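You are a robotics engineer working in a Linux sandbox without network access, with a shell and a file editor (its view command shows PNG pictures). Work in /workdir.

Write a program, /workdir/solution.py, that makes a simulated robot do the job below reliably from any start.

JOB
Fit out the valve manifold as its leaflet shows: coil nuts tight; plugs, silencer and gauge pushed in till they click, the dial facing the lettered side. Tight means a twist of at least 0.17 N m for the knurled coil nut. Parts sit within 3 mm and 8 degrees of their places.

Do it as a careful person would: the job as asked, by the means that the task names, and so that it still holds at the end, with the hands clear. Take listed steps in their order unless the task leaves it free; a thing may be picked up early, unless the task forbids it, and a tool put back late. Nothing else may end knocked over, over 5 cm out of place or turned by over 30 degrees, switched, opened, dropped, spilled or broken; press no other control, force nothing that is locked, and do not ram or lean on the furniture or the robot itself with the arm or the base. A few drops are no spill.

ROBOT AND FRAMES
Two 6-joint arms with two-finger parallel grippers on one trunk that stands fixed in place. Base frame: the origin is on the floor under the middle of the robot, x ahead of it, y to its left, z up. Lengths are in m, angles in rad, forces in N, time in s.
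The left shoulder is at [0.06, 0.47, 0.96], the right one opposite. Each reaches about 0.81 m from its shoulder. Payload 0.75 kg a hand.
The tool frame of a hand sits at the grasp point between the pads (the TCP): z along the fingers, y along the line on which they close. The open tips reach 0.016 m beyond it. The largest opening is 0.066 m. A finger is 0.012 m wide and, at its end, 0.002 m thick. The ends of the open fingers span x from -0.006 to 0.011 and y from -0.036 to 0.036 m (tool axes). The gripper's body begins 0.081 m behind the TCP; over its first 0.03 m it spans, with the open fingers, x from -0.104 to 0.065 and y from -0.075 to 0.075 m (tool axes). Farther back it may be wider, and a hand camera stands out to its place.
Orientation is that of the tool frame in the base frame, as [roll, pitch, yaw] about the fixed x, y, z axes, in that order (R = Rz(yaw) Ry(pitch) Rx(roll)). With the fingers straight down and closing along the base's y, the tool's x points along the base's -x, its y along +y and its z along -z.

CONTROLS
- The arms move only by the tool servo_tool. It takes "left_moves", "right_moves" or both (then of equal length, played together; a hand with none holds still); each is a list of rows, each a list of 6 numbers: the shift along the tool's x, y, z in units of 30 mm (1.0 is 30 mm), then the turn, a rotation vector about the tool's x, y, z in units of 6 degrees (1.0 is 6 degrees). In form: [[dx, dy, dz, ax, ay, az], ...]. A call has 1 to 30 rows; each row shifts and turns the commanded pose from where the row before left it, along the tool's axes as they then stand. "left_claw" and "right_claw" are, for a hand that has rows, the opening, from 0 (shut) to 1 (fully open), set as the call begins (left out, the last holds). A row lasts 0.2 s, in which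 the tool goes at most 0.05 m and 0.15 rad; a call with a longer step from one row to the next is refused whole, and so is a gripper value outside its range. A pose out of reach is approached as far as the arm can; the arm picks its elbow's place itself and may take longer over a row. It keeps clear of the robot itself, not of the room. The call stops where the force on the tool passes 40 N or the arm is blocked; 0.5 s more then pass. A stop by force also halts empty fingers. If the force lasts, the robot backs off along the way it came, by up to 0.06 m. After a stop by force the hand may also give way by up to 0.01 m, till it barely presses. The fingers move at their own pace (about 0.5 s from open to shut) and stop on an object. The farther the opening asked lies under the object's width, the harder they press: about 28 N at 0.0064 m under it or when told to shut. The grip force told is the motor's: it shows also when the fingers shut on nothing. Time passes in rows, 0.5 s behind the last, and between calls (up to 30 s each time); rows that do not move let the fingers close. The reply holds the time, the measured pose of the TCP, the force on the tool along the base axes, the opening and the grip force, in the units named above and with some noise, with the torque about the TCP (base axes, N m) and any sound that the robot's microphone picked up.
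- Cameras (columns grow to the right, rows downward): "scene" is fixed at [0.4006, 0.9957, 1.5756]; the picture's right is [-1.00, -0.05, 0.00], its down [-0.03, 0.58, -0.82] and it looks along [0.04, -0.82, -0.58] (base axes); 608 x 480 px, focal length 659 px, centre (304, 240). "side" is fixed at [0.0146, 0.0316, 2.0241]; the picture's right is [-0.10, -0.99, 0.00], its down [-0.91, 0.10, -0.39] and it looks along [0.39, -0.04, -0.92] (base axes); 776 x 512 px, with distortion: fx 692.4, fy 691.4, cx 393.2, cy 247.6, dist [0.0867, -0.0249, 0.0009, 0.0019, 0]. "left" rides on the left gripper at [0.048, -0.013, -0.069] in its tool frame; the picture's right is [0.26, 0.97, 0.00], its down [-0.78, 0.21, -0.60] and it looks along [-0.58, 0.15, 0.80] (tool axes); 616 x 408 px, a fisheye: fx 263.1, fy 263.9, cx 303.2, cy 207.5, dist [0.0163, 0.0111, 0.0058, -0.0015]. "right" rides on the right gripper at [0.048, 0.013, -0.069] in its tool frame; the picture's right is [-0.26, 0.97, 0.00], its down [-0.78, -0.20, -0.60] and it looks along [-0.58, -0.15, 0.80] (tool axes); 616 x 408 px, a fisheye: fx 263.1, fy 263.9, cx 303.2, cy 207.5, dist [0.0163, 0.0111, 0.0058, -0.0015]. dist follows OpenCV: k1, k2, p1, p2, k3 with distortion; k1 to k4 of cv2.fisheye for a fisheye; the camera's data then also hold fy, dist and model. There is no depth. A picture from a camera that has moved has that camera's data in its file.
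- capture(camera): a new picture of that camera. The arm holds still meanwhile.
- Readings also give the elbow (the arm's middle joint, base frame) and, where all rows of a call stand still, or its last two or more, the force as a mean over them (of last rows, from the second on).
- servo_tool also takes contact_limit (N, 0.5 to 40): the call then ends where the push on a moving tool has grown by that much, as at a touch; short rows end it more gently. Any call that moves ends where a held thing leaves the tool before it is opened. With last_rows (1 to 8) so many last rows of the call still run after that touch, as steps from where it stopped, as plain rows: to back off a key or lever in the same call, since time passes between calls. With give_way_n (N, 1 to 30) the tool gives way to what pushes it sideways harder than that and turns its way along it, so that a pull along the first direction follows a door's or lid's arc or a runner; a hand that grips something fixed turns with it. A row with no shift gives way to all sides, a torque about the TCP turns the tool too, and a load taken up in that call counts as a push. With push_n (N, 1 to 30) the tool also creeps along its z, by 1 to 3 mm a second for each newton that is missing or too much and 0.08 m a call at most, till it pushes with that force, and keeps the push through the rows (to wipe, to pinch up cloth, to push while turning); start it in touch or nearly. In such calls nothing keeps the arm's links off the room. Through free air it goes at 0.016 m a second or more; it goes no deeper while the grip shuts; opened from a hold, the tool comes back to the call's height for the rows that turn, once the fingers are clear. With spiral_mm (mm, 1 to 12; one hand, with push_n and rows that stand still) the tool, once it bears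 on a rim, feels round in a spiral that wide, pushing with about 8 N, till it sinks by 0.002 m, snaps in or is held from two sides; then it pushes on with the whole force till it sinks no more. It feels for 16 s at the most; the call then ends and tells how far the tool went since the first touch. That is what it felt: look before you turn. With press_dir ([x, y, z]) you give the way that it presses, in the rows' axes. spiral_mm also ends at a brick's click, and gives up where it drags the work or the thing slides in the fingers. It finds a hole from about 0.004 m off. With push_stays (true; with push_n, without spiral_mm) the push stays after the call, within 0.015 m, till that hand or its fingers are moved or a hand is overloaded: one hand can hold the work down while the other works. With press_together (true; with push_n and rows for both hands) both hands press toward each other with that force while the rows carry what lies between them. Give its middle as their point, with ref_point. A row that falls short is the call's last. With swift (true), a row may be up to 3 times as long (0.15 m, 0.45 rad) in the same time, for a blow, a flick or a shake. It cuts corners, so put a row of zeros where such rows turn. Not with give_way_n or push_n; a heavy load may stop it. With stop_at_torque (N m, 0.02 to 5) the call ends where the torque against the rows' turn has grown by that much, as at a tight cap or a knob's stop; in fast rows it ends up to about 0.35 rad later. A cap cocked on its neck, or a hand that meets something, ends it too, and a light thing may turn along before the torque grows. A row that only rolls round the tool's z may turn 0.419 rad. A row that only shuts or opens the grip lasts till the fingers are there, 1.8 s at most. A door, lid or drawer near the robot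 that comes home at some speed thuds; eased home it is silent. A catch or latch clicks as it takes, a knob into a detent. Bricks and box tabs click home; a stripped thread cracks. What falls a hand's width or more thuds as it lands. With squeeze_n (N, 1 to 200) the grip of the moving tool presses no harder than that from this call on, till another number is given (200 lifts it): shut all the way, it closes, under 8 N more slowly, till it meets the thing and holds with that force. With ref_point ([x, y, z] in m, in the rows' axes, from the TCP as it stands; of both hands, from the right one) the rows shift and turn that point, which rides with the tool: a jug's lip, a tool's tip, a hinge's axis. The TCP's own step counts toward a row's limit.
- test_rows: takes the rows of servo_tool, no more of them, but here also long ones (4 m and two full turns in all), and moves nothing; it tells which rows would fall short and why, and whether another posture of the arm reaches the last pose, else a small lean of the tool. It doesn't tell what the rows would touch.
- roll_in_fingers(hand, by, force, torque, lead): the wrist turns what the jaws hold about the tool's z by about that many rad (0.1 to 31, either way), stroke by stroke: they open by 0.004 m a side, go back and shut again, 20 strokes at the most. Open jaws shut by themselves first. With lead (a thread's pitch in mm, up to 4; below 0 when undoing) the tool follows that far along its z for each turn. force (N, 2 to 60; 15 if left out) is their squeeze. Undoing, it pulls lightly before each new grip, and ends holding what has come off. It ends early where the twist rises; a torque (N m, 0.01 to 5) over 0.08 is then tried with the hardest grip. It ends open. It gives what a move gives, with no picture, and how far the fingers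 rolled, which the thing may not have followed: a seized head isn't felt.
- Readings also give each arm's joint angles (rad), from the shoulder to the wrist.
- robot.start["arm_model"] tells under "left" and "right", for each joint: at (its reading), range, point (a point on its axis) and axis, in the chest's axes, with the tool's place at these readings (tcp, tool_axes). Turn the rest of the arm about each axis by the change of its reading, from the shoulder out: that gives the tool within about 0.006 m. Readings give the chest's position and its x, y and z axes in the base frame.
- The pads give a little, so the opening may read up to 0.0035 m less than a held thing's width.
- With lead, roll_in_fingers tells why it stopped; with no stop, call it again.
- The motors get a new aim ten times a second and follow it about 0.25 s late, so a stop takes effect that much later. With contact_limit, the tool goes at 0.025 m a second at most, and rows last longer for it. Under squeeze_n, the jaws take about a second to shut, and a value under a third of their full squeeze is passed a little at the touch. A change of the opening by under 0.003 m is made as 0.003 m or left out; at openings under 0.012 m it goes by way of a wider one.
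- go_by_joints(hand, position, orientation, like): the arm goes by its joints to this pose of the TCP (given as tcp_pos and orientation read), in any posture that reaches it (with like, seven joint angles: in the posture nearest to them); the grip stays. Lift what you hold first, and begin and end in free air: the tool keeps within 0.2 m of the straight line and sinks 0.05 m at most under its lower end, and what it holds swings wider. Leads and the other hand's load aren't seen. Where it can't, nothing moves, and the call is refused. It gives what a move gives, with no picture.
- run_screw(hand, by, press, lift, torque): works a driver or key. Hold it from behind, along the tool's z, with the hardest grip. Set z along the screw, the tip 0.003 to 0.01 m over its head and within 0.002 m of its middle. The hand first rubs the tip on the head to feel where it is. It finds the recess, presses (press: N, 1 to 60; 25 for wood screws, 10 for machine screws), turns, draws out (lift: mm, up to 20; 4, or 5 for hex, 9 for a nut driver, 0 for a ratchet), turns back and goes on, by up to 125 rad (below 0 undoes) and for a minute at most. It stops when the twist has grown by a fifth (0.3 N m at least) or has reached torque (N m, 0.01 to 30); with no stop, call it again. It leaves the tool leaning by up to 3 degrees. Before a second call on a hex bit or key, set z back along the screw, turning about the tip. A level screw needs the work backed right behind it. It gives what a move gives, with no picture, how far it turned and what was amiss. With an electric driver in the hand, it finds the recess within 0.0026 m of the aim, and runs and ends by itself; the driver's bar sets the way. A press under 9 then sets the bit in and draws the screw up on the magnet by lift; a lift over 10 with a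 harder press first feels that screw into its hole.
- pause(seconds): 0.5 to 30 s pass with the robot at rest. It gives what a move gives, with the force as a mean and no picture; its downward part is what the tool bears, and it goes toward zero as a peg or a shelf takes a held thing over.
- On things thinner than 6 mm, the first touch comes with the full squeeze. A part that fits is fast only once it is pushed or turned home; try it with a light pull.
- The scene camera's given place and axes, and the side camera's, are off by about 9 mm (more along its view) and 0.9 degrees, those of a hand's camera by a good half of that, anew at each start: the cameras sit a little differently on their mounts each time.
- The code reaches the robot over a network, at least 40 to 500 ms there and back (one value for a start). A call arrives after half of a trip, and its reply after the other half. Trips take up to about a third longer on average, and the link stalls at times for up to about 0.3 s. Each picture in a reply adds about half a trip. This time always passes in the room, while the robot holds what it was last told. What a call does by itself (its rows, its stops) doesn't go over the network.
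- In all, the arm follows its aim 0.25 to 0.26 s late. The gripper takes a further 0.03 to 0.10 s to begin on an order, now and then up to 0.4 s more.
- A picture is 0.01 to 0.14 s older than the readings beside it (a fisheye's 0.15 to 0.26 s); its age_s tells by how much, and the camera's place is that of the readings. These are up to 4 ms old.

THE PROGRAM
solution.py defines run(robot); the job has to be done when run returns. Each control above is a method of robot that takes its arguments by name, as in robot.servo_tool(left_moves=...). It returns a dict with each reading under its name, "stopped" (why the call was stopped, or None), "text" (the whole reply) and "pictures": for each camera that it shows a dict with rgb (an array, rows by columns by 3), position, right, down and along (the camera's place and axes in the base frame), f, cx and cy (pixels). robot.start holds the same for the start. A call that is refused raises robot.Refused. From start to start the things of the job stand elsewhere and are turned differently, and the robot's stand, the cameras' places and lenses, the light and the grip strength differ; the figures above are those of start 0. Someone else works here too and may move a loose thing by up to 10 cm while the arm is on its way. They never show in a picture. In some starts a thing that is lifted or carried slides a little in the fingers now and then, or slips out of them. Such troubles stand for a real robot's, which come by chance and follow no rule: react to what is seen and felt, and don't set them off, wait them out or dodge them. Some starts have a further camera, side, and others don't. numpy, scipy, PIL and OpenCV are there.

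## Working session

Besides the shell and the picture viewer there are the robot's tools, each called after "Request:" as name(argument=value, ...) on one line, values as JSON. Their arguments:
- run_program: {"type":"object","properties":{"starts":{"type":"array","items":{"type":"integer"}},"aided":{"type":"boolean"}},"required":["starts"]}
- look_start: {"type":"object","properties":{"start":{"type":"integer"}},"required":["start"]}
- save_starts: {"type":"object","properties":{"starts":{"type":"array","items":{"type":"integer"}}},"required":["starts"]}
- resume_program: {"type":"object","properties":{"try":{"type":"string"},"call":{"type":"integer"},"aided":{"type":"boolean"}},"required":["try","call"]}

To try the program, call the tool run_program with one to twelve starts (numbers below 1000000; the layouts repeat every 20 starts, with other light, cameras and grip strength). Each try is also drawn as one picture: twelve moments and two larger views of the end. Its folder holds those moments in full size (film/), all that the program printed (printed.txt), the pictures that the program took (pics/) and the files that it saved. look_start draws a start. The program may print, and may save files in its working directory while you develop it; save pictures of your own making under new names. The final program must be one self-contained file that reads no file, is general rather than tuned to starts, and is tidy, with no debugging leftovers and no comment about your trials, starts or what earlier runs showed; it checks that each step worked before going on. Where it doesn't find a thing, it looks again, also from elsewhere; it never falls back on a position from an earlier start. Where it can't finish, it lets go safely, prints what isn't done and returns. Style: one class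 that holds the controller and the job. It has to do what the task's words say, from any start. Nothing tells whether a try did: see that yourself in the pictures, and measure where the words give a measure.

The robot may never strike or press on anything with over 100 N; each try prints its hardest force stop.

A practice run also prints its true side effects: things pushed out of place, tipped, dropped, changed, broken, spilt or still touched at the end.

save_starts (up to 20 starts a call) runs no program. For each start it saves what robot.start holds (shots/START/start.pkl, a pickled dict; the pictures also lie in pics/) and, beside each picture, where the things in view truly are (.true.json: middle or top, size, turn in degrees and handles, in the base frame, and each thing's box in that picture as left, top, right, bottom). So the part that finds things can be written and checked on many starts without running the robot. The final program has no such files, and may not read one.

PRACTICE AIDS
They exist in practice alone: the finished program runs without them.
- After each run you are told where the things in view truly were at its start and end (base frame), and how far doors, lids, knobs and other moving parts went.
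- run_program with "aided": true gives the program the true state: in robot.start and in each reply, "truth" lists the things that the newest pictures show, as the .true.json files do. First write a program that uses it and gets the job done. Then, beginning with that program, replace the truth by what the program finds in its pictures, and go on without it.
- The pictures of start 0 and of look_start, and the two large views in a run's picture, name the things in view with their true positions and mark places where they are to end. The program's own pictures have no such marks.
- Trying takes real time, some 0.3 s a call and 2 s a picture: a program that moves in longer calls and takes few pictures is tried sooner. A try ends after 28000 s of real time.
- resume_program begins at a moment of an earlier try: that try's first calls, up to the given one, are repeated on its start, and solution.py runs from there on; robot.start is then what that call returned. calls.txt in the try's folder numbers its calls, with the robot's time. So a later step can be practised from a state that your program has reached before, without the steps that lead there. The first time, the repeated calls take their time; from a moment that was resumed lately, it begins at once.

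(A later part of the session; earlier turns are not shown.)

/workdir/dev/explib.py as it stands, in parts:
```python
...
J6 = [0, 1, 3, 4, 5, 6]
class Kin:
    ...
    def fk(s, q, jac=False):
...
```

```bash
cd /workdir/dev; cat > a2.py <<'E'
from explib import *
import sys
L=pickle.load(open(sys.argv[1],'rb'))
am=L[0][2]['arm_model']; h='right'
k=Kin(am[h],np.array([0,0,0.96]))
prev=None
for i,(n,kw,o,qc) in enumerate(L):
    if n!='servo_tool' or h+'_moves' not in kw: continue
    p=np.array(o[h+'_tcp_pos']);R=Rot.from_euler('xyz',o[h+'_orientation']).as_matrix()
    q=np.array(o[h+'_joint angles'])[J6]
    a,B,J=k.fk(q,True)
    tau=J.T@np.r_[o[h+'_wrist_force'],o[h+'_wrist_torque']]
    if prev is None: prev=(qc[h],q)
    f=lambda v:' '.join('%5.0f'%x for x in v)
    print('%3d'%i,'dqc',f((qc[h]-prev[0])*1e3),'| dq',f((q-prev[1])*1e3),'| qc-q',f((qc[h]-q)*1e3),'| tau',' '.join('%5.2f'%x for x in tau))
    prev=(qc[h],q)
E
python3 a2.py ../runs/004_start6/log.pkl; head -c 1200 ../runs/004_start6/printed.txt
```

```text
  2 dqc     0     0     0     0     0     0 | dq     0     0     0     0     0     0 | qc-q    -3    15    -3    -4   -13    -9 | tau -0.28 -0.49  1.30  0.14  1.11  0.10
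  3 dqc    12    -0     0    -0    -0     0 | dq     3     4     0     7    -6   -12 | qc-q     6    11    -3   -11    -7     3 | tau -0.23 -0.62  1.64  0.02  1.37 -0.00
  4 dqc    12     0    -0     0    -0    -0 | dq    14     2     0    -6     0     0 | qc-q     4     9    -3    -5    -7     3 | tau -0.42 -0.54  1.62  0.05  1.25  0.03
  5 dqc    12     0     0    -0    -0     0 | dq    12     0     0     0     0     5 | qc-q     4     9    -3    -5    -7    -2 | tau -0.53  0.70  3.48  0.06  1.97 -0.02
  6 dqc    12     0    -0     0     0    -0 | dq    13     0     0    -3    -1    -4 | qc-q     3     9    -3    -2    -6     2 | tau -0.44  0.16  2.34  0.09  1.47  0.02
  7 dqc    12     0     0    -0    -0     0 | dq    12     0     0     0     0     4 | qc-q     3     9    -3    -2    -6    -2 | tau  0.25  0.21  2.69  0.15  1.52 -0.04
  9 dqc   -12     0     0     0    -0    -0 | dq    -7     1    -2     5     1    -5 | qc-q    -2     8    -1    -7    -7     3 | tau -0.00  0.28  3.09  0.13  1.83 -0.04
 10 dqc   -12     0     0    -0    -0     0 | dq   -14     0    -1     5     0    -7 | qc-q    -0     8    -0   -12    -7    10 | tau -0.27 -0.44  1.07  0.01  0.92  0.01
 11 dqc   -12    -0    -0     0     0    -0 | dq   -11     2     0    -1     0     3 | qc-q    -1     6    -0   -11    -7     7 | tau  0.12 -0.97 -0.12 -0.04  0.28 -0.02
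 12 dqc   -12    -0     0    -0    -0     0 | dq   -10     0    -2    -4     0     0 | qc-q    -3     6     2    -7    -7     7 | tau  0.49 -0.75  0.51  0.09  0.51 -0.00
 13 dqc   -12     0    -0     0     0    -0 | dq   -14     0     0     7     0    -5 | qc-q    -1     6     2   -14    -7    12 | tau  0.11 -0.92  0.74  0.09  0.75  0.01
 14 dqc   -12    -0     0    -0     0     0 | dq   -11     2    -2    -7     0     7 | qc-q    -2     4     4    -7    -7     5 | tau  0.24 -0.71  1.05  0.05  0.75 -0.03
 15 dqc   -12     0    -0     0     0    -0 | dq   -14     0     0     2     0     0 | qc-q    -0     4     4    -9    -7     5 | tau  0.54 -1.18 -0.86  0.00 -0.25 -0.04
 16 dqc   -12    -0    -0     0     0    -0 | dq   -12     2     0     0     0     0 | qc-q    -0     2     4    -9    -7     5 | tau -0.08 -1.46 -0.98 -0.04 -0.22  0.02
 17 dqc   -12    -0     0    -0    -0     0 | dq   -10     0     0     3     2    -4 | qc-q    -2     2     4   -12    -9     9 | tau  0.16 -0.82 -0.37 -0.04  0.05 -0.03
 18 dqc   -12    -0    -0     0    -0    -0 | dq   -14     0    -2     2     0    -3 | qc-q    -0     2     6   -14    -9    12 | tau  0.66 -1.69 -1.06  0.10 -0.19  0.03
 20 dqc    12    -0    -0    -0     0     0 | dq     9     0     2    -5    -5    10 | qc-q     3     2     4    -9    -4     2 | tau  0.05 -1.95 -1.85 -0.11 -0.54  0.01
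 21 dqc    12     0    -0     0     0    -0 | dq    10     0     2    -2    -5     0 | qc-q     5     2     2    -7     1     2 | tau -0.41 -1.16 -0.95 -0.14 -0.22  0.01
 22 dqc    12    -0     0     0    -0    -0 | dq    11     0     2     7     0    -5 | qc-q     6     2    -0   -14     1     7 | tau -0.13 -0.48 -0.04 -0.07  0.03 -0.02
 23 dqc    12     0    -0    -0    -0     0 | dq    13     0     0    -7     0     7 | qc-q     5     2    -0    -7     1    -0 | tau -0.31 -1.17 -0.31 -0.05  0.10  0.03
 24 dqc    12     0    -0     0     0    -0 | dq    11     0     1     5     0    -5 | qc-q     6     2    -1   -12     1     5 | tau -0.04 -0.04  0.58 -0.03  0.37 -0.03
 25 dqc     0    12     0    -0    -0     0 | dq     3     1     0   -12     0    10 | qc-q     3    13    -1    -0     1    -5 | tau -0.91 -2.34 -1.14 -0.22 -0.07  0.01
 26 dqc    -0    12    -0     0    -0    -0 | dq     2    14     0     7     0    -8 | qc-q     1    11    -1    -7     1     3 | tau -0.18 -1.73 -0.93 -0.08 -0.06  0.01
 27 dqc    -0    12     0     0    -0    -0 | dq     0    14     0     0     0     1 | qc-q     1     9    -1    -7     1     2 | tau -0.36  0.40  2.35  0.08  1.27 -0.00
 28 dqc    -0    12     0     0    -0    -0 | dq     0    13     0    -2     1     0 | qc-q     1     8    -1    -5     0     2 | tau -0.20 -0.50  1.43  0.00  0.90 -0.03
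 29 dqc    -0    12     0     0    -0    -0 | dq     0    12    -1     0     2     0 | qc-q     1     8    -0    -5    -2     2 | tau -0.67 -0.72  1.57 -0.07  1.08 -0.01
 31 dqc     0   -12    -0     0     0    -0 | dq     0     2     0     6     2     0 | qc-q     1    -6    -0   -11    -4     2 | tau  0.22 -0.21  0.26  0.01  0.30 -0.03
 32 dqc     0   -12    -0    -0     0     0 | dq     0     0     0     1     3    -1 | qc-q     1   -18    -0   -12    -7     3 | tau -0.70  1.60  2.35  0.07  1.01  0.02
 33 dqc     0   -12    -0    -0     0     0 | dq     0     0     0    -1     0     0 | qc-q     1   -30    -0   -11    -7     3 | tau  0.01  2.58  1.01  0.03  0.07 -0.04
 34 dqc     0   -12    -0    -0     0     0 | dq     0    -6    -2     1    -1     0 | qc-q     1   -36     2   -12    -6     3 | tau  0.04  3.16  0.68  0.03 -0.40 -0.04
 35 dqc     0   -12    -0    -0     0     0 | dq     0   -14     0   -10    -2     7 | qc-q     1   -34     2    -2    -4    -4 | tau  0.18  1.46 -1.80 -0.03 -1.34  0.02
 36 dqc     0   -12    -0    -0     0     0 | dq     0   -10     0     2     3     0 | qc-q     1   -36     2    -4    -7    -4 | tau  0.07  2.76  0.38 -0.01 -0.53 -0.04
 37 dqc     0   -12    -0    -0     0     0 | dq     0   -16     2    12    -3   -13 | qc-q     1   -32    -0   -16    -4     9 | tau  0.58  1.42 -2.11  0.01 -1.57  0.01
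 38 dqc     0   -12    -0    -0     0     0 | dq     0    -9     0    -7    -2     0 | qc-q     1   -35    -0    -9    -2     9 | tau -0.48  1.62 -0.81 -0.12 -0.96 -0.01
 39 dqc     0   -12    -0    -0     0     0 | dq     0   -12     0     2    -2     0 | qc-q     1   -35    -0   -11     0     9 | tau  0.89  1.89 -1.34  0.06 -1.24 -0.04
 40 dqc     0   -12    -0    -0     0     0 | dq    -2   -10     0     5     2    -1 | qc-q     3   -37    -0   -16    -2    10 | tau  0.33  2.16  0.06  0.08 -0.67  0.02
 42 dqc    -0    12     0    -0    -0     0 | dq     0    -2    -2     0    -2    -2 | qc-q     3   -23     2   -16     0    12 | tau  0.02  1.28  0.11  0.06 -0.34  0.05
 43 dqc    -0    12     0     0    -0    -0 | dq     0     0     2   -12    -3    12 | qc-q     3   -11    -0    -4     3    -0 | tau  0.02  0.20 -1.20 -0.00 -0.93  0.04
 44 dqc    -0    12     0     0    -0    -0 | dq     2     0     1     7     2    -7 | qc-q     1     1    -1   -11     1     7 | tau -0.17 -0.54 -0.15 -0.08  0.03 -0.02
 45 dqc    -0    12     0     0    -0    -0 | dq     0     2     2     1    -2     0 | qc-q     1    11    -3   -12     3     7 | tau  0.11 -2.08 -1.25 -0.14 -0.20 -0.04
 46 dqc    -0    12     0     0    -0    -0 | dq     0    12     0     0     0     0 | qc-q     1    11    -3   -12     3     7 | tau  0.27 -2.07 -1.11 -0.04 -0.06  0.00
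 47 dqc     0    -0    12    -0    -0     0 | dq    -2     2     5     2     0    -2 | qc-q     3     9     4   -14     3     9 | tau -0.02 -2.26 -1.81 -0.09 -0.55  0.03
 48 dqc    -0     0    12     0     0    -0 | dq     0     0     9    -2     3     2 | qc-q     3     9     7   -12     0     7 | tau -0.10 -1.92 -1.59 -0.12 -0.69 -0.01
 49 dqc    -0     0    12     0     0    -0 | dq     0     1    14     0    -1     0 | qc-q     3     8     5   -12     1     7 | tau -0.49 -1.33 -0.96 -0.20 -0.28 -0.04
 50 dqc    -0     0    12     0     0    -0 | dq     0     0    14    -1     0     0 | qc-q     3     8     3   -11     1     7 | tau  0.08 -1.97 -1.46 -0.09 -0.35 -0.01
 51 dqc    -0     0    12     0     0    -0 | dq     0     0    14     0    -2     2 | qc-q     3     8     1   -11     3     5 | tau -0.09 -2.33 -2.18 -0.16 -0.61 -0.02
 53 dqc    -0    -0   -12    -0    -0     0 | dq     2     2    -4    -7     5     2 | qc-q     1     6    -7    -4    -2     3 | tau -0.81  0.69  3.80  0.17  2.08  0.07
 54 dqc     0    -0   -12    -0    -0     0 | dq     0     0   -10     5     2     0 | qc-q     1     6    -9    -9    -4     3 | tau -0.62  0.68  3.11  0.02  2.01 -0.01
 55 dqc     0    -0   -12    -0    -0     0 | dq     0     0   -14    -4     0     0 | qc-q     1     6    -7    -5    -4     3 | tau -1.12  1.44  3.79  0.05  2.04  0.03
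 56 dqc     0    -0   -12    -0    -0     0 | dq     0     2   -12    -3     0     3 | qc-q     1     4    -7    -2    -4    -0 | tau -0.82  0.82  3.25  0.07  2.05  0.04
 57 dqc     0    -0   -12    -0    -0     0 | dq     0     0   -14     9     0    -2 | qc-q     1     4    -5   -11    -4     2 | tau -0.33  0.95  3.39  0.07  1.88 -0.04
 58 dqc     0    -0   -12    -0    -0     0 | dq     0     0   -11    -4     0     0 | qc-q     1     4    -6    -7    -4     2 | tau  0.01  0.81  3.18  0.20  1.86  0.01
 59 dqc     0    -0   -12    -0    -0     0 | dq     0     2   -14    -3     0     4 | qc-q     1     2    -4    -4    -4    -2 | tau -0.55  0.22  3.22  0.09  1.99  0.01
 60 dqc     0    -0   -12    -0    -0     0 | dq     0     0    -8    -6     0     3 | qc-q     1     2    -8     2    -4    -5 | tau -0.70  0.61  3.22  0.06  2.05  0.01
 61 dqc     0    -0   -12    -0    -0     0 | dq     0     0   -16     9     0    -3 | qc-q     1     2    -4    -7    -4    -2 | tau  0.17  0.26  2.96  0.13  1.83 -0.05
 62 dqc     0    -0   -12    -0    -0     0 | dq     0     1   -10    -2     0    -5 | qc-q     1     1    -6    -5    -4     3 | tau -0.56  0.85  3.56  0.14  2.08  0.03
 64 dqc     0     0    12     0     0    -0 | dq     0     0     0     0    -2     1 | qc-q     1     1     6    -5    -2     2 | tau  0.34 -1.91 -2.33 -0.16 -0.88 -0.06
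 65 dqc    -0     0    12     0     0    -0 | dq     0     0    15     0    -5     0 | qc-q     1     1     3    -5     3     2 | tau -0.57 -1.64 -1.68 -0.26 -0.62 -0.05
 66 dqc    -0     0    12     0     0    -0 | dq     0     0     9     6     2     0 | qc-q     1     1     6   -11     1     2 | tau  0.76 -1.21 -1.04  0.08 -0.52  0.03
 67 dqc    -0     0    12     0     0    -0 | dq     0     0    10     0     1     0 | qc-q     1     1     8   -11     0     2 | tau  0.42 -0.95 -0.55  0.01 -0.30 -0.01
 68 dqc    -0     0    12     0     0    -0 | dq     0     0    11   -13     0     7 | qc-q     1     1     9     2     0    -5 | tau -0.33 -2.21 -2.32 -0.18 -1.01  0.01
 69 dqc     0    -0     0    20     0    -0 | dq     0     0     0    28     4   -10 | qc-q     1     1     9    -6    -4     5 | tau -0.31 -0.96 -0.14 -0.12  0.03 -0.04
 70 dqc    -0    -0     0    20     0     0 | dq     0     0     3    20    -2     2 | qc-q     1     1     6    -6    -2     3 | tau  0.83 -1.35 -1.42  0.04 -0.57 -0.04
 71 dqc    -0    -0     0    20     0     0 | dq     0     0     0    19     0     5 | qc-q     1     1     6    -5    -2    -2 | tau  0.32 -0.67  0.16  0.00  0.18 -0.04
 72 dqc    -0    -0     0    20     0     0 | dq     0     0     0    17     0    -2 | qc-q     1     1     6    -2    -2    -0 | tau -0.12 -1.32 -0.77 -0.08 -0.20 -0.02
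 73 dqc    -0    -0     0    20     0     0 | dq     0     2     0    18     2     4 | qc-q     1    -1     6    -0    -4    -4 | tau -0.35 -0.19  1.59 -0.04  1.00 -0.02
 75 dqc     0    -0     0   -20     0     0 | dq     0     0     0    -9     0    -2 | qc-q     1    -1     6   -11    -4    -2 | tau -0.04 -1.35 -1.31  0.02 -0.36  0.06
 76 dqc     0     0    -0   -20    -0    -0 | dq     0     0     2   -23    -2     0 | qc-q     1    -1     4    -8    -2    -2 | tau  0.12 -1.10 -1.08  0.01 -0.27  0.02
 77 dqc     0     0    -0   -20    -0    -0 | dq     0     0     0   -24    -3     0 | qc-q     1    -1     4    -4     1    -2 | tau -0.78 -1.33 -1.62 -0.19 -0.46  0.02
 78 dqc     0     0    -0   -20    -0    -0 | dq     0     0     0   -11     0     0 | qc-q     1    -1     4   -13     1    -2 | tau  0.68 -1.65 -1.54  0.13 -0.46  0.08
 79 dqc     0     0    -0   -20    -0    -0 | dq     0     0     0   -22     5    -2 | qc-q     1    -1     4   -11    -4    -0 | tau -0.38  0.30  1.82  0.10  0.94  0.05
 80 dqc     0     0    -0   -20    -0    -0 | dq     0     0     0   -23     0    -2 | qc-q     1    -1     4    -8    -4     2 | tau -0.48 -0.61  0.52 -0.03  0.55  0.02
 81 dqc     0     0    -0   -20    -0    -0 | dq     0     2     0   -11     0    -3 | qc-q     1    -3     4   -17    -4     5 | tau -0.04 -0.14  1.22  0.20  0.80  0.10
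 82 dqc     0     0    -0   -20    -0    -0 | dq     0     0     0   -20    -2    -4 | qc-q     1    -3     4   -17    -2     9 | tau -0.20 -1.19 -0.97 -0.08 -0.22  0.02
 83 dqc     0     0    -0   -20    -0    -0 | dq     0     0     0   -23     0     2 | qc-q     1    -3     4   -14    -2     7 | tau  0.38 -0.84 -0.70  0.05 -0.15  0.03
 84 dqc     0     0    -0   -20    -0    -0 | dq     0     0     0   -25     0     0 | qc-q     1    -3     4    -9    -2     7 | tau  0.10 -1.23 -1.48 -0.04 -0.52  0.05
 86 dqc    -0     0    -0    20    -0    -0 | dq     0     0     2    18    -2     5 | qc-q     1    -3     2    -7     0     2 | tau  0.43 -1.58 -2.24 -0.17 -0.88 -0.06
 87 dqc    -0    -0     0    20     0     0 | dq     0     0     0    16    -1     7 | qc-q     1    -3     2    -3     1    -5 | tau  0.45 -0.61  0.17  0.10  0.21 -0.00
 88 dqc    -0    -0     0    20     0     0 | dq     0     0     0    24     3   -10 | qc-q     1    -3     2    -7    -2     5 | tau -0.26 -0.75 -0.56 -0.12  0.02 -0.01
 89 dqc    -0    -0     0    20     0     0 | dq     0     0     0    19    -2     7 | qc-q     1    -3     2    -6     0    -2 | tau  0.05 -1.12 -0.29 -0.03  0.16  0.00
 90 dqc    -0    -0     0    20     0     0 | dq     0     0     0    23     4    -9 | qc-q     1    -3     2    -9    -4     7 | tau -0.53 -0.27  1.14 -0.07  0.81 -0.01
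 91 dqc    -0    -0     0    -0    20     0 | dq     0     0     0     0     7     4 | qc-q     1    -3     2    -9     9     3 | tau -0.28 -0.46 -1.10 -0.16 -0.68 -0.06
 92 dqc    -0     0    -0     0    20    -0 | dq     0     2     0     0    28     0 | qc-q     1    -5     2    -9     1     3 | tau  0.34 -0.07  0.97  0.03  0.48 -0.08
 93 dqc     0     0    -0     0    20    -0 | dq     0     0     2    -4     8     0 | qc-q     1    -5    -0    -5    13     3 | tau  0.71 -1.12 -1.58  0.02 -0.95 -0.02
 94 dqc     0     0    -0     0    20    -0 | dq     0     0     0     4    23     5 | qc-q     1    -5    -0    -9    10    -2 | tau  0.19 -0.67 -0.42 -0.02 -0.21 -0.02
 95 dqc     0     0    -0     0    20    -0 | dq     0     0     0     0    26    -5 | qc-q     1    -5    -0    -9     4     3 | tau -0.41  0.18  0.94 -0.06  0.45  0.01
 97 dqc     0     0    -0     0   -20    -0 | dq     0     0     0    -5    -5     5 | qc-q     1    -5    -0    -4   -11    -2 | tau -0.25  0.87  2.68  0.15  1.71 -0.01
 98 dqc    -0    -0     0    -0   -20     0 | dq     0     0     0    -2   -31     0 | qc-q     1    -5    -0    -2     0    -2 | tau  0.25 -1.13 -1.37  0.00 -0.44  0.02
 99 dqc    -0    -0     0    -0   -20     0 | dq     0     0     0     9   -20    -7 | qc-q     1    -5    -0   -11     0     5 | tau  0.56 -0.45  0.01  0.08  0.26 -0.01
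100 dqc    -0    -0     0    -0   -20     0 | dq     0     0     0    -7   -15     7 | qc-q     1    -5    -0    -4    -5    -2 | tau -0.18 -0.09  0.91  0.04  0.78  0.01
101 dqc     0    -0     0    -0   -20     0 | dq     0     0    -2     0   -18     0 | qc-q     1    -5     2    -4    -7    -2 | tau -0.22 -0.15  0.95  0.11  0.83  0.09
102 dqc     0    -0     0    -0   -20     0 | dq     0     0     0     0   -19    -2 | qc-q     1    -5     2    -4    -8    -0 | tau -0.21 -0.11  0.89  0.07  0.77  0.05
103 dqc     0    -0     0    -0   -20     0 | dq     0     0     0     0   -24     0 | qc-q     1    -5     2    -4    -4    -0 | tau -0.16 -0.58 -0.51 -0.01 -0.00  0.04
104 dqc     0    -0     0    -0   -20     0 | dq     0     0     0     8   -19    -7 | qc-q     1    -5     2   -12    -5     7 | tau  0.06 -0.64  0.44  0.04  0.57  0.01
105 dqc     0    -0     0    -0   -20     0 | dq     0     0     0    -7   -20     5 | qc-q     1    -5     2    -5    -5     2 | tau  0.09 -0.06  0.96  0.11  0.76  0.03
106 dqc     0    -0     0    -0   -20     0 | dq     0     1     0     0   -21    -1 | qc-q     1    -6     2    -5    -4     3 | tau -0.42 -0.87 -0.64 -0.08  0.00  0.02
108 dqc     0    -0     0     0    20    -0 | dq     0     0     0     0     7     1 | qc-q     1    -6     2    -5     9     2 | tau -0.41 -0.47 -0.56 -0.02 -0.38  0.06
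109 dqc    -0     0    -0     0    20    -0 | dq     0     0     0     2    21     2 | qc-q     1    -6     2    -7     8    -0 | tau -0.31 -0.46 -0.40 -0.02 -0.30  0.05
110 dqc    -0     0    -0     0    20    -0 | dq     0     0     0     9    18   -10 | qc-q     1    -6     2   -16    10    10 | tau  0.40 -0.67 -0.79  0.01 -0.53 -0.02
111 dqc    -0     0    -0     0    20    -0 | dq     0     0     2   -12    19    10 | qc-q     1    -6    -0    -4    11    -0 | tau -0.22 -0.78 -0.78 -0.06 -0.47  0.00
112 dqc    -0     0    -0     0    20    -0 | dq     0     0     0     0    21     5 | qc-q     1    -6    -0    -4    10    -5 | tau  0.11  0.06  0.17 -0.01 -0.09 -0.05
113 dqc    -0     0    -0     0     0    20 | dq     0     0     0    -4     5    20 | qc-q     1    -6    -0    -0     5    -5 | tau -0.50 -0.73 -1.19 -0.16 -0.39  0.01
114 dqc     0     0    -0    -0     0    20 | dq     0     0     0    11     2     8 | qc-q     1    -6    -0   -11     3     7 | tau  0.26  0.46  1.10  0.11  0.51  0.01
115 dqc     0     0    -0    -0     0    20 | dq     0     0     0    -6     0    21 | qc-q     1    -6    -0    -5     3     6 | tau  0.14  0.69  1.71  0.20  0.78  0.05
116 dqc     0     0    -0    -0     0    20 | dq     0     0    -2     2     0    14 | qc-q     1    -6     2    -7     3    12 | tau -0.36  0.29  1.80 -0.04  0.94 -0.06
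117 dqc     0     0    -0    -0     0    20 | dq     0     0     0     2     2    21 | qc-q     1    -6     2    -9     1    11 | tau  0.06  0.68  2.08  0.03  0.98 -0.10
119 dqc     0    -0     0    -0    -0   -20 | dq     0     0     0     2     3    -9 | qc-q     1    -6     2   -11    -2    -0 | tau  0.11  0.43  2.04  0.09  1.07 -0.02
120 dqc    -0    -0     0     0    -0   -20 | dq     0     2     0     0    -2   -17 | qc-q     1    -8     2   -11     0    -3 | tau -0.38  0.54  1.17  0.09  0.47  0.08
121 dqc    -0    -0     0     0    -0   -20 | dq     0     0    -2    -2     2   -17 | qc-q     1    -8     4    -9    -2    -6 | tau -0.45  0.10  0.87  0.06  0.53  0.08
122 dqc    -0    -0     0     0    -0   -20 | dq     0     0     0    -2     0   -20 | qc-q     1    -8     4    -7    -2    -6 | tau  0.08  0.07  1.20  0.21  0.65  0.11
123 dqc    -0    -0     0     0    -0   -20 | dq     0     0     0    -2     0   -17 | qc-q     1    -8     4    -5    -2    -9 | tau -0.05  0.48  1.11  0.12  0.51  0.06
124 dqc    -0    -0     0     0    -0   -20 | dq     0     0     0    -3     0   -18 | qc-q     1    -8     4    -2    -2   -11 | tau -0.11 -0.51  0.54  0.11  0.38  0.09
125 dqc    -0    -0     0     0    -0   -20 | dq     0     0     0     5     0   -31 | qc-q     1    -8     4    -7    -2    -0 | tau  0.25 -0.82 -0.37  0.07  0.01  0.05
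126 dqc    -0    -0     0     0    -0   -20 | dq     0     0     0    -3     0   -12 | qc-q     1    -8     4    -4    -2    -8 | tau -0.04  0.09  0.76  0.16  0.40  0.09
127 dqc    -0    -0     0     0    -0   -20 | dq     0     0     0     3     0   -30 | qc-q     1    -8     4    -7    -2     2 | tau  0.57  0.38  0.55  0.11  0.28 -0.02
128 dqc    -0    -0     0     0    -0   -20 | dq     0     0     0     0     0   -17 | qc-q     1    -8     4    -7    -2    -1 | tau -0.48  0.03  1.09  0.12  0.61  0.12
130 dqc    -0     0    -0     0     0    20 | dq     0     0     0    -3     0    15 | qc-q     1    -8     4    -4    -2     4 | tau -0.34 -0.90 -0.11 -0.03  0.14  0.03
131 dqc     0     0    -0    -0    -0    20 | dq     0     0     0     3     0    18 | qc-q     1    -8     4    -7    -2     6 | tau -0.14 -0.26  0.49 -0.00  0.36 -0.02
132 dqc     0     0    -0    -0     0    20 | dq     0     0    -2     0     0    19 | qc-q     1    -8     6    -7    -2     7 | tau  0.05  0.12  1.00  0.05  0.53 -0.03
133 dqc     0     0    -0    -0     0    20 | dq     0     0     0     0     0    19 | qc-q     1    -8     6    -7    -2     8 | tau -0.28  0.61  1.82 -0.01  0.87 -0.06
134 dqc     0     0    -0    -0     0    20 | dq     0     0     0     0    -5    18 | qc-q     1    -8     6    -7     3    10 | tau  0.15 -1.23 -1.86 -0.17 -0.72 -0.06
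135 dqc   -68   175  -168    62   -21  -106 | dq   -64   164  -155    58   -16   -91 | qc-q    -4     3    -8    -3    -1    -5 | tau -0.45  0.26  3.35  0.02  2.34 -0.01
137 dqc    40   -26   159   -94  -122   129 | dq    33    -2   138   -86  -119   117 | qc-q     3   -20    13   -11    -4     7 | tau -0.25 -1.23 -2.81 -0.16 -1.26  0.01
139 dqc   145    80   -66  -593    22   779 | dq   141    53   -47  -583     9   770 | qc-q     7     6    -6   -21    10    15 | tau -0.77 -0.40  2.61  0.31  1.37  0.01
141 dqc   -86    44  -241   771   138 -1042 | dq   -75    47  -241   742   143 -1018 | qc-q    -4     4    -6     8     5    -9 | tau -0.08  0.28  3.50  0.05  2.30 -0.02
143 dqc    69    27    58  -144  -157   185 | dq    61    31    31  -119  -136   162 | qc-q     4    -0    21   -18   -17    14 | tau  0.83 -2.63 -2.19 -0.01 -0.78 -0.02
145 dqc    60   -88   296  -801   239  1326 | dq    61   -47   302  -811   215  1334 | qc-q     3   -42    15    -7     8     6 | tau  1.21  1.67 -2.26 -0.36 -2.20 -0.04
147 dqc  -118   218  -833   920   726  -857 | dq  -113   170  -806   913   719  -845 | qc-q    -1     7   -12    -0    15    -5 | tau -0.38  2.50  4.76  0.08  4.09  0.01
149 dqc  -156  -129   303   131  -143  -864 | dq  -154   -76   276   132  -122  -859 | qc-q    -3   -46    15    -1    -6   -10 | tau  0.17 -1.40 -5.25 -0.00 -4.23 -0.02
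151 dqc  -193   -66   247   617  -389 -1206 | dq  -192   -97   258   618  -398 -1213 | qc-q    -4   -15     4    -3     4    -3 | tau  0.26 -0.59 -0.81  0.13 -0.50 -0.04
153 dqc   361  -239   481 -1393  -472  2347 | dq   351  -222   478 -1373  -478  2323 | qc-q     6   -32     7   -22    10    21 | tau  0.47  1.59 -1.32 -0.08 -1.14 -0.00
155 dqc   128   284  -197  -197    23   305 | dq   127   243  -183  -212    22   318 | qc-q     8     8    -7    -7    11     8 | tau -0.98 -1.47  1.49  0.18  1.03  0.05
157 dqc  -136   172  -358   329    49  -457 | dq   -55   146  -271   288    33  -370 | qc-q   -74    34   -94    34    27   -80 | tau -0.17 -0.79 -2.19 -0.21 -1.06  0.05
160 dqc     0     0     0     0     0     0 | dq    55  -260   287   -47    23    84 | qc-q  -129   294  -381    81     4  -164 | tau  0.93  0.87 -2.94 -0.27 -2.07 -0.01
left (array([0.3745, 0.188 , 1.0112]), array([[-1.    , -0.0007, -0.0093],
       [-0.0007,  1.    ,  0.0089],
       [ 0.0093,  0.0089, -0.9999]])) (array([0.3743, 0.1878, 1.0111]), array([[-1.    ,  0.0007, -0.009 ],
       [ 0.0006,  1.    ,  0.0086],
       [ 0.009 ,  0.0086, -0.9999]]))
right (array([ 0.2679, -0.1112,  1.0746]), array([[-1.    , -0.0004, -0.0056],
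       [-0.0003,  1.    , -0.0073],
       [ 0.0056, -0.0072, -1.    ]])) (array([ 0.2676, -0.1113,  1.0743]), array([[-1.    , -0.0016, -0.005 ],
       [-0.0016,  1.    , -0.0086],
       [ 0.005 , -0.0086, -1.    ]]))
left t 2.1 err [ 2.3 -3.  -3.5] [0.3202 0.8022 0.0317] F [10.0, -5.2, 1.9] None
right t 5.1 err [-3.2 -0.3  5.1] [ 0.2699  0.3421 -0.5207] F [-4.5, -4.4, 1.6] None
right t 159.0 err [-3.4  0.9 -1.4] [-0.0084  0.4487 -0.1366] F [-10.2, -9.0, 1.8] None
right t 161.1 err [ 1.5 -0.3 -8.5] [-0.2478  0.7736 -0.2845] F [7.0, 5.5, 0.7] None
right t 163.4 err [ 0.3 -1.6  1.1] [ 0.5691  0.5315 -0.0038] F [-8.1, -10.0, 2.6] None
right t 165.9 err [-1.8  1.   0.1] [ 0.0214 -0.1417 -0.0833] F [-11.5, -11.8, 1.5] None
right t 167.9 err [2.8 1.5 5.2] [ 0.2854  0.2467 -0.2874] F [1.2, 3.3, 3.8] None
right t 170.9 er
```

```bash
cd /workdir/dev; cat > mont.py <<'E'
import cv2,numpy as np,sys
def m(names,out,sc=1.5,cols=2,crop=None):
    ims=[]
    for n in names:
        im=cv2.imread(n)
        if crop: im=im[crop[1]:crop[3],crop[0]:crop[2]]
        im=cv2.resize(cv2.rotate(im,cv2.ROTATE_180) if ('left' in n or 'right' in n) else im,None,fx=sc,fy=sc,interpolation=cv2.INTER_CUBIC)
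        cv2.putText(im,n.split('/')[-1],(5,20),0,0.6,(0,255,255),2); ims.append(im)
    H=max(i.shape[0] for i in ims);W=max(i.shape[1] for i in ims)
    ims=[cv2.copyMakeBorder(i,0,H-i.shape[0],0,W-i.shape[1],0) for i in ims]
    while len(ims)%cols: ims.append(ims[0]*0)
    cv2.imwrite(out,np.vstack([np.hstack(ims[i:i+cols]) for i in range(0,len(ims),cols)]))
if __name__=='__main__':
    m(sys.argv[4:],sys.argv[1],float(sys.argv[2]),int(sys.argv[3]))
E
ls ../runs/004_start6/pics/*.png | xargs -n1 basename | tr '\n' ' '; P=../runs/004_start6/pics; python3 mont.py ../pics/a.png 1 3 $(ls $P/*right.png | tail -13 | head -12)
```

```text
000_left.png 000_right.png 000_scene.png 000_side.png 010_right.png 023_right.png 036_right.png 049_right.png 062_right.png 076_right.png 089_right.png 102_right.png 115_right.png 128_right.png 141_right.png 153_right.png 161_right.png 164_right.png 166_right.png 168_right.png 171_right.png 173_right.png 175_right.png 177_right.png 180_right.png 182_right.png 184_right.png 187_scene.png 188_right.png 
```

View /workdir/pics/a.png

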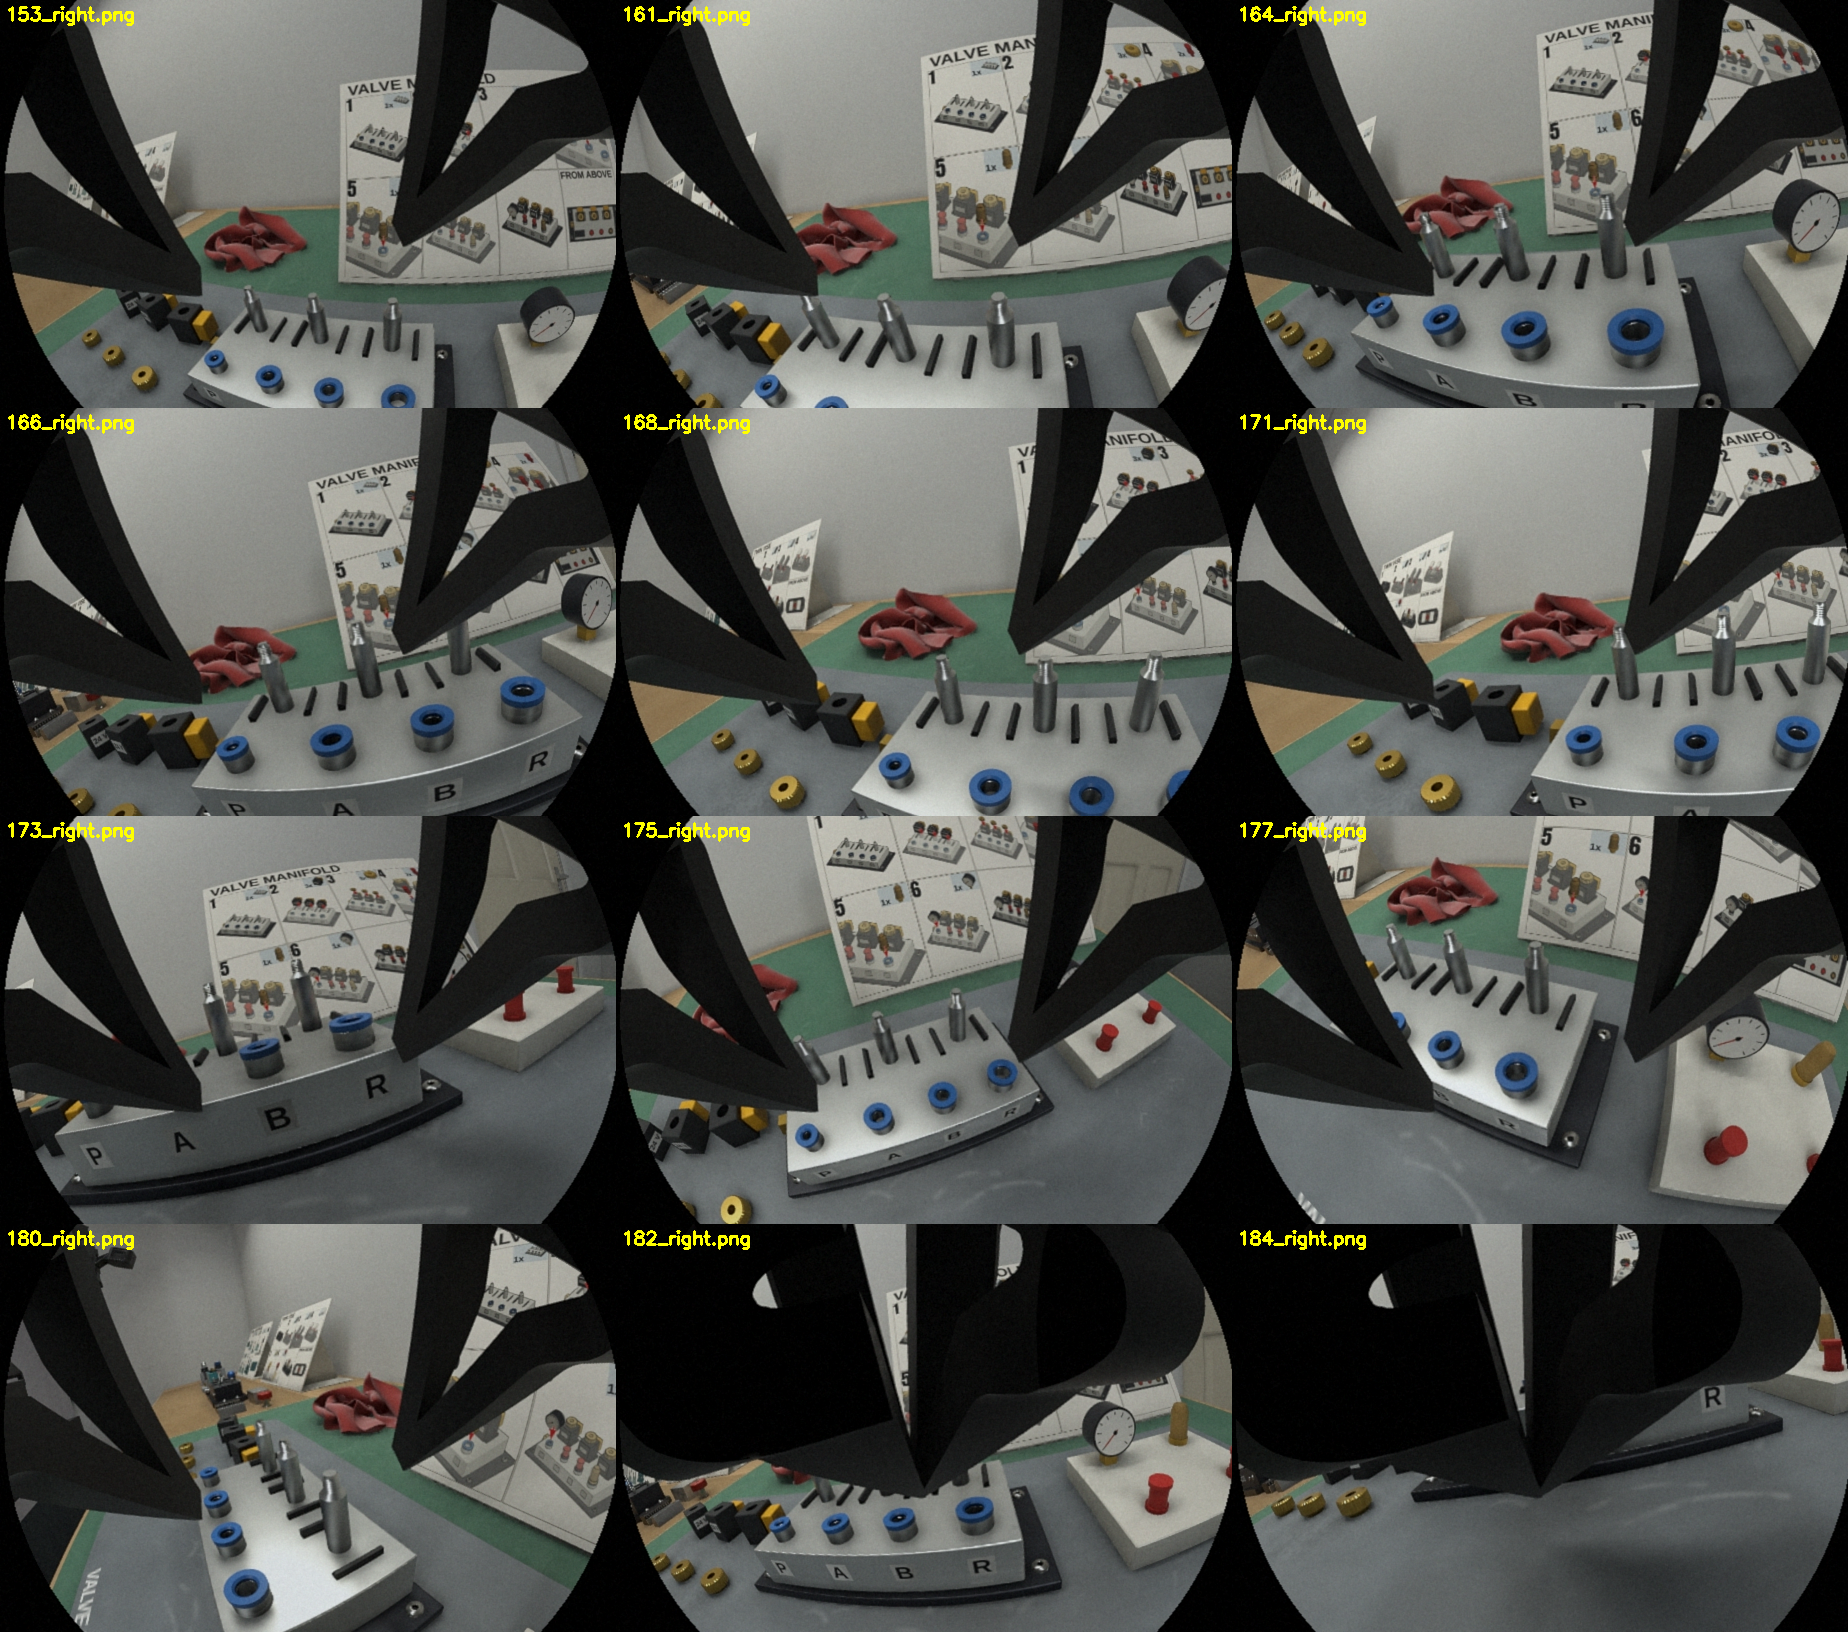

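```bash
cd /workdir/dev; cat > ba0.py <<'E'
import json,numpy as np
from scipy.optimize import least_squares
from scipy.spatial.transform import Rotation as Rot
np.set_printoptions(precision=1,suppress=True)
obs={
'164':((1232,0),dict(P=(1382,307),A=(1444,319),B=(1525,328),R=(1636,328),S1=(1425,214),S2=(1500,207),S3=(1606,197),FR=(1701,384),BR=(1669,244),FL=(1350,327))),
'166':((0,408),dict(P=(232,747),A=(332,739),B=(432,719),R=(522,690),S1=(263,644),S2=(357,624),FL=(192,788),FR=(581,714))),
'168':((616,408),dict(P=(896,765),A=(990,786),B=(1091,794),S1=(941,657),S2=(1045,660),S3=(1155,654),FL=(852,792),BL=(917,697))),
'171':((1232,408),dict(P=(1583,738),A=(1696,741),B=(1797,732),FL=(1531,779),BL=(1592,677))),
'175':((616,816),dict(P=(807,1135),A=(877,1115),B=(942,1095),R=(1002,1072),S1=(798,1040),S2=(879,1014),S3=(955,991),FL=(787,1170),FR=(1036,1085),BR=(985,1008),pFL=(788,1193),pFR=(1053,1103))),
'177':((1232,816),dict(B=(1445,1046),R=(1517,1069),S1=(1390,928),S2=(1448,932),S3=(1535,944),FR=(1548,1124),BR=(1597,993),pFR=(1581,1160),pBR=(1619,1022))),
'180':((0,1224),dict(P=(208,1473),A=(217,1499),B=(226,1535),R=(246,1587),S3=(329,1473),BR=(416,1554),pBR=(443,1607))),
'182':((616,1224),dict(P=(780,1523),A=(835,1522),B=(899,1519),R=(975,1509),FL=(755,1551),FR=(1023,1545),pFR=(1061,1580),pFL=(755,1582))),
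}
names=sorted({k for _,d in obs.values() for k in d})
cams={n:json.load(open(f'../runs/004_start6/pics/{n}_right.json')) for n in obs}
def proj(c,d,X):
    R=Rot.from_rotvec(d[3:]).as_matrix()@np.array([c['right'],c['down'],c['along']]).T
    p=(X-np.array(c['position'])-d[:3])@R
    r=np.hypot(p[0],p[1]);t=np.arctan2(r,p[2]);k=c['dist']
    td=t*(1+k[0]*t**2+k[1]*t**4+k[2]*t**6+k[3]*t**8)
    return np.array([c['cx']+c['f']*td*p[0]/r,c['cy']+c['fy']*td*p[1]/r])
def res(x):
    P=dict(zip(names,x[:3*len(names)].reshape(-1,3)));D=x[3*len(names):].reshape(-1,6);r=[]
    for (n,(o,d)),dd in zip(obs.items(),D):
        for k,(u,v) in d.items(): r+=list(proj(cams[n],dd,P[k])-[615-(u-o[0]),407-(v-o[1])])
        r+=list(dd[:3]/0.03)+list(dd[3:]/0.2)
    r+=list((P['pFL'][:2]-[0.496,0.078])*1e4)+list((P['pFR'][:2]-[0.496,-0.138])*1e4)+list((P['pBR'][:2]-[0.604,-0.138])*1e4)
    for s in('S1','S2','S3'): r.append((P[s][2]-0.833)*1e4)
    r+=[(P['pFL'][2]-P['pBR'][2])*1e4,(P['pFR'][2]-P['pBR'][2])*1e4,(P['FL'][2]-P['BR'][2])*1e4,(P['FR'][2]-P['BR'][2])*1e4]
    return np.array(r)
x0=np.r_[np.tile([0.55,-0.03,0.79],len(names)),np.zeros(6*len(obs))]
s=least_squares(res,x0,loss='soft_l1')
print(np.sqrt(np.mean(s.fun**2)))
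for n,p in zip(names,s.x[:3*len(names)].reshape(-1,3)): print(n,(p-[0.55,-0.03,0.748])*1e3)
for n,d in zip(obs,s.x[3*len(names):].reshape(-1,6)): print(n,d[:3]*1e3,np.degrees(d[3:]))
E
python3 ba0.py
```

```text
0.9544792093915303
A [-30.8  19.8  49.6]
B [-31.9 -23.1  50.3]
BL [14.8 76.3 58.3]
BR [ 46.5 -88.7  39.3]
FL [-50.   88.4  39.3]
FR [-49.3 -87.7  39.3]
P [-31.2  68.2  50.1]
R [-31.9 -65.9  50.8]
S1 [20.  57.3 85. ]
S2 [19.5  0.6 85. ]
S3 [ 20.9 -55.5  85. ]
pBR [  54.  -108.     7.6]
pFL [-54.  108.    7.6]
pFR [ -54.  -108.     7.6]
164 [ 3.7 12.5 -0.5] [ 4.2 -2.2 -2.4]
166 [-1.3 13.6 -0. ] [ 4.5 -0.9 -1.4]
168 [ 5.6 17.4  2.7] [ 3.1 -0.2 -3.7]
171 [-0.6 19.4 -2. ] [ 4.  -3.3 -3.7]
175 [ 2.1  5.5 -9.5] [ 1.9 -3.4 -4. ]
177 [  2.4   9.7 -10.2] [ 1.8 -3.  -4.7]
180 [-0.8 14.1 -1.8] [ 0.8 -1.5 -5.7]
182 [ 4.3 11.5  3.5] [ 4.2  1.1 -0.9]
```

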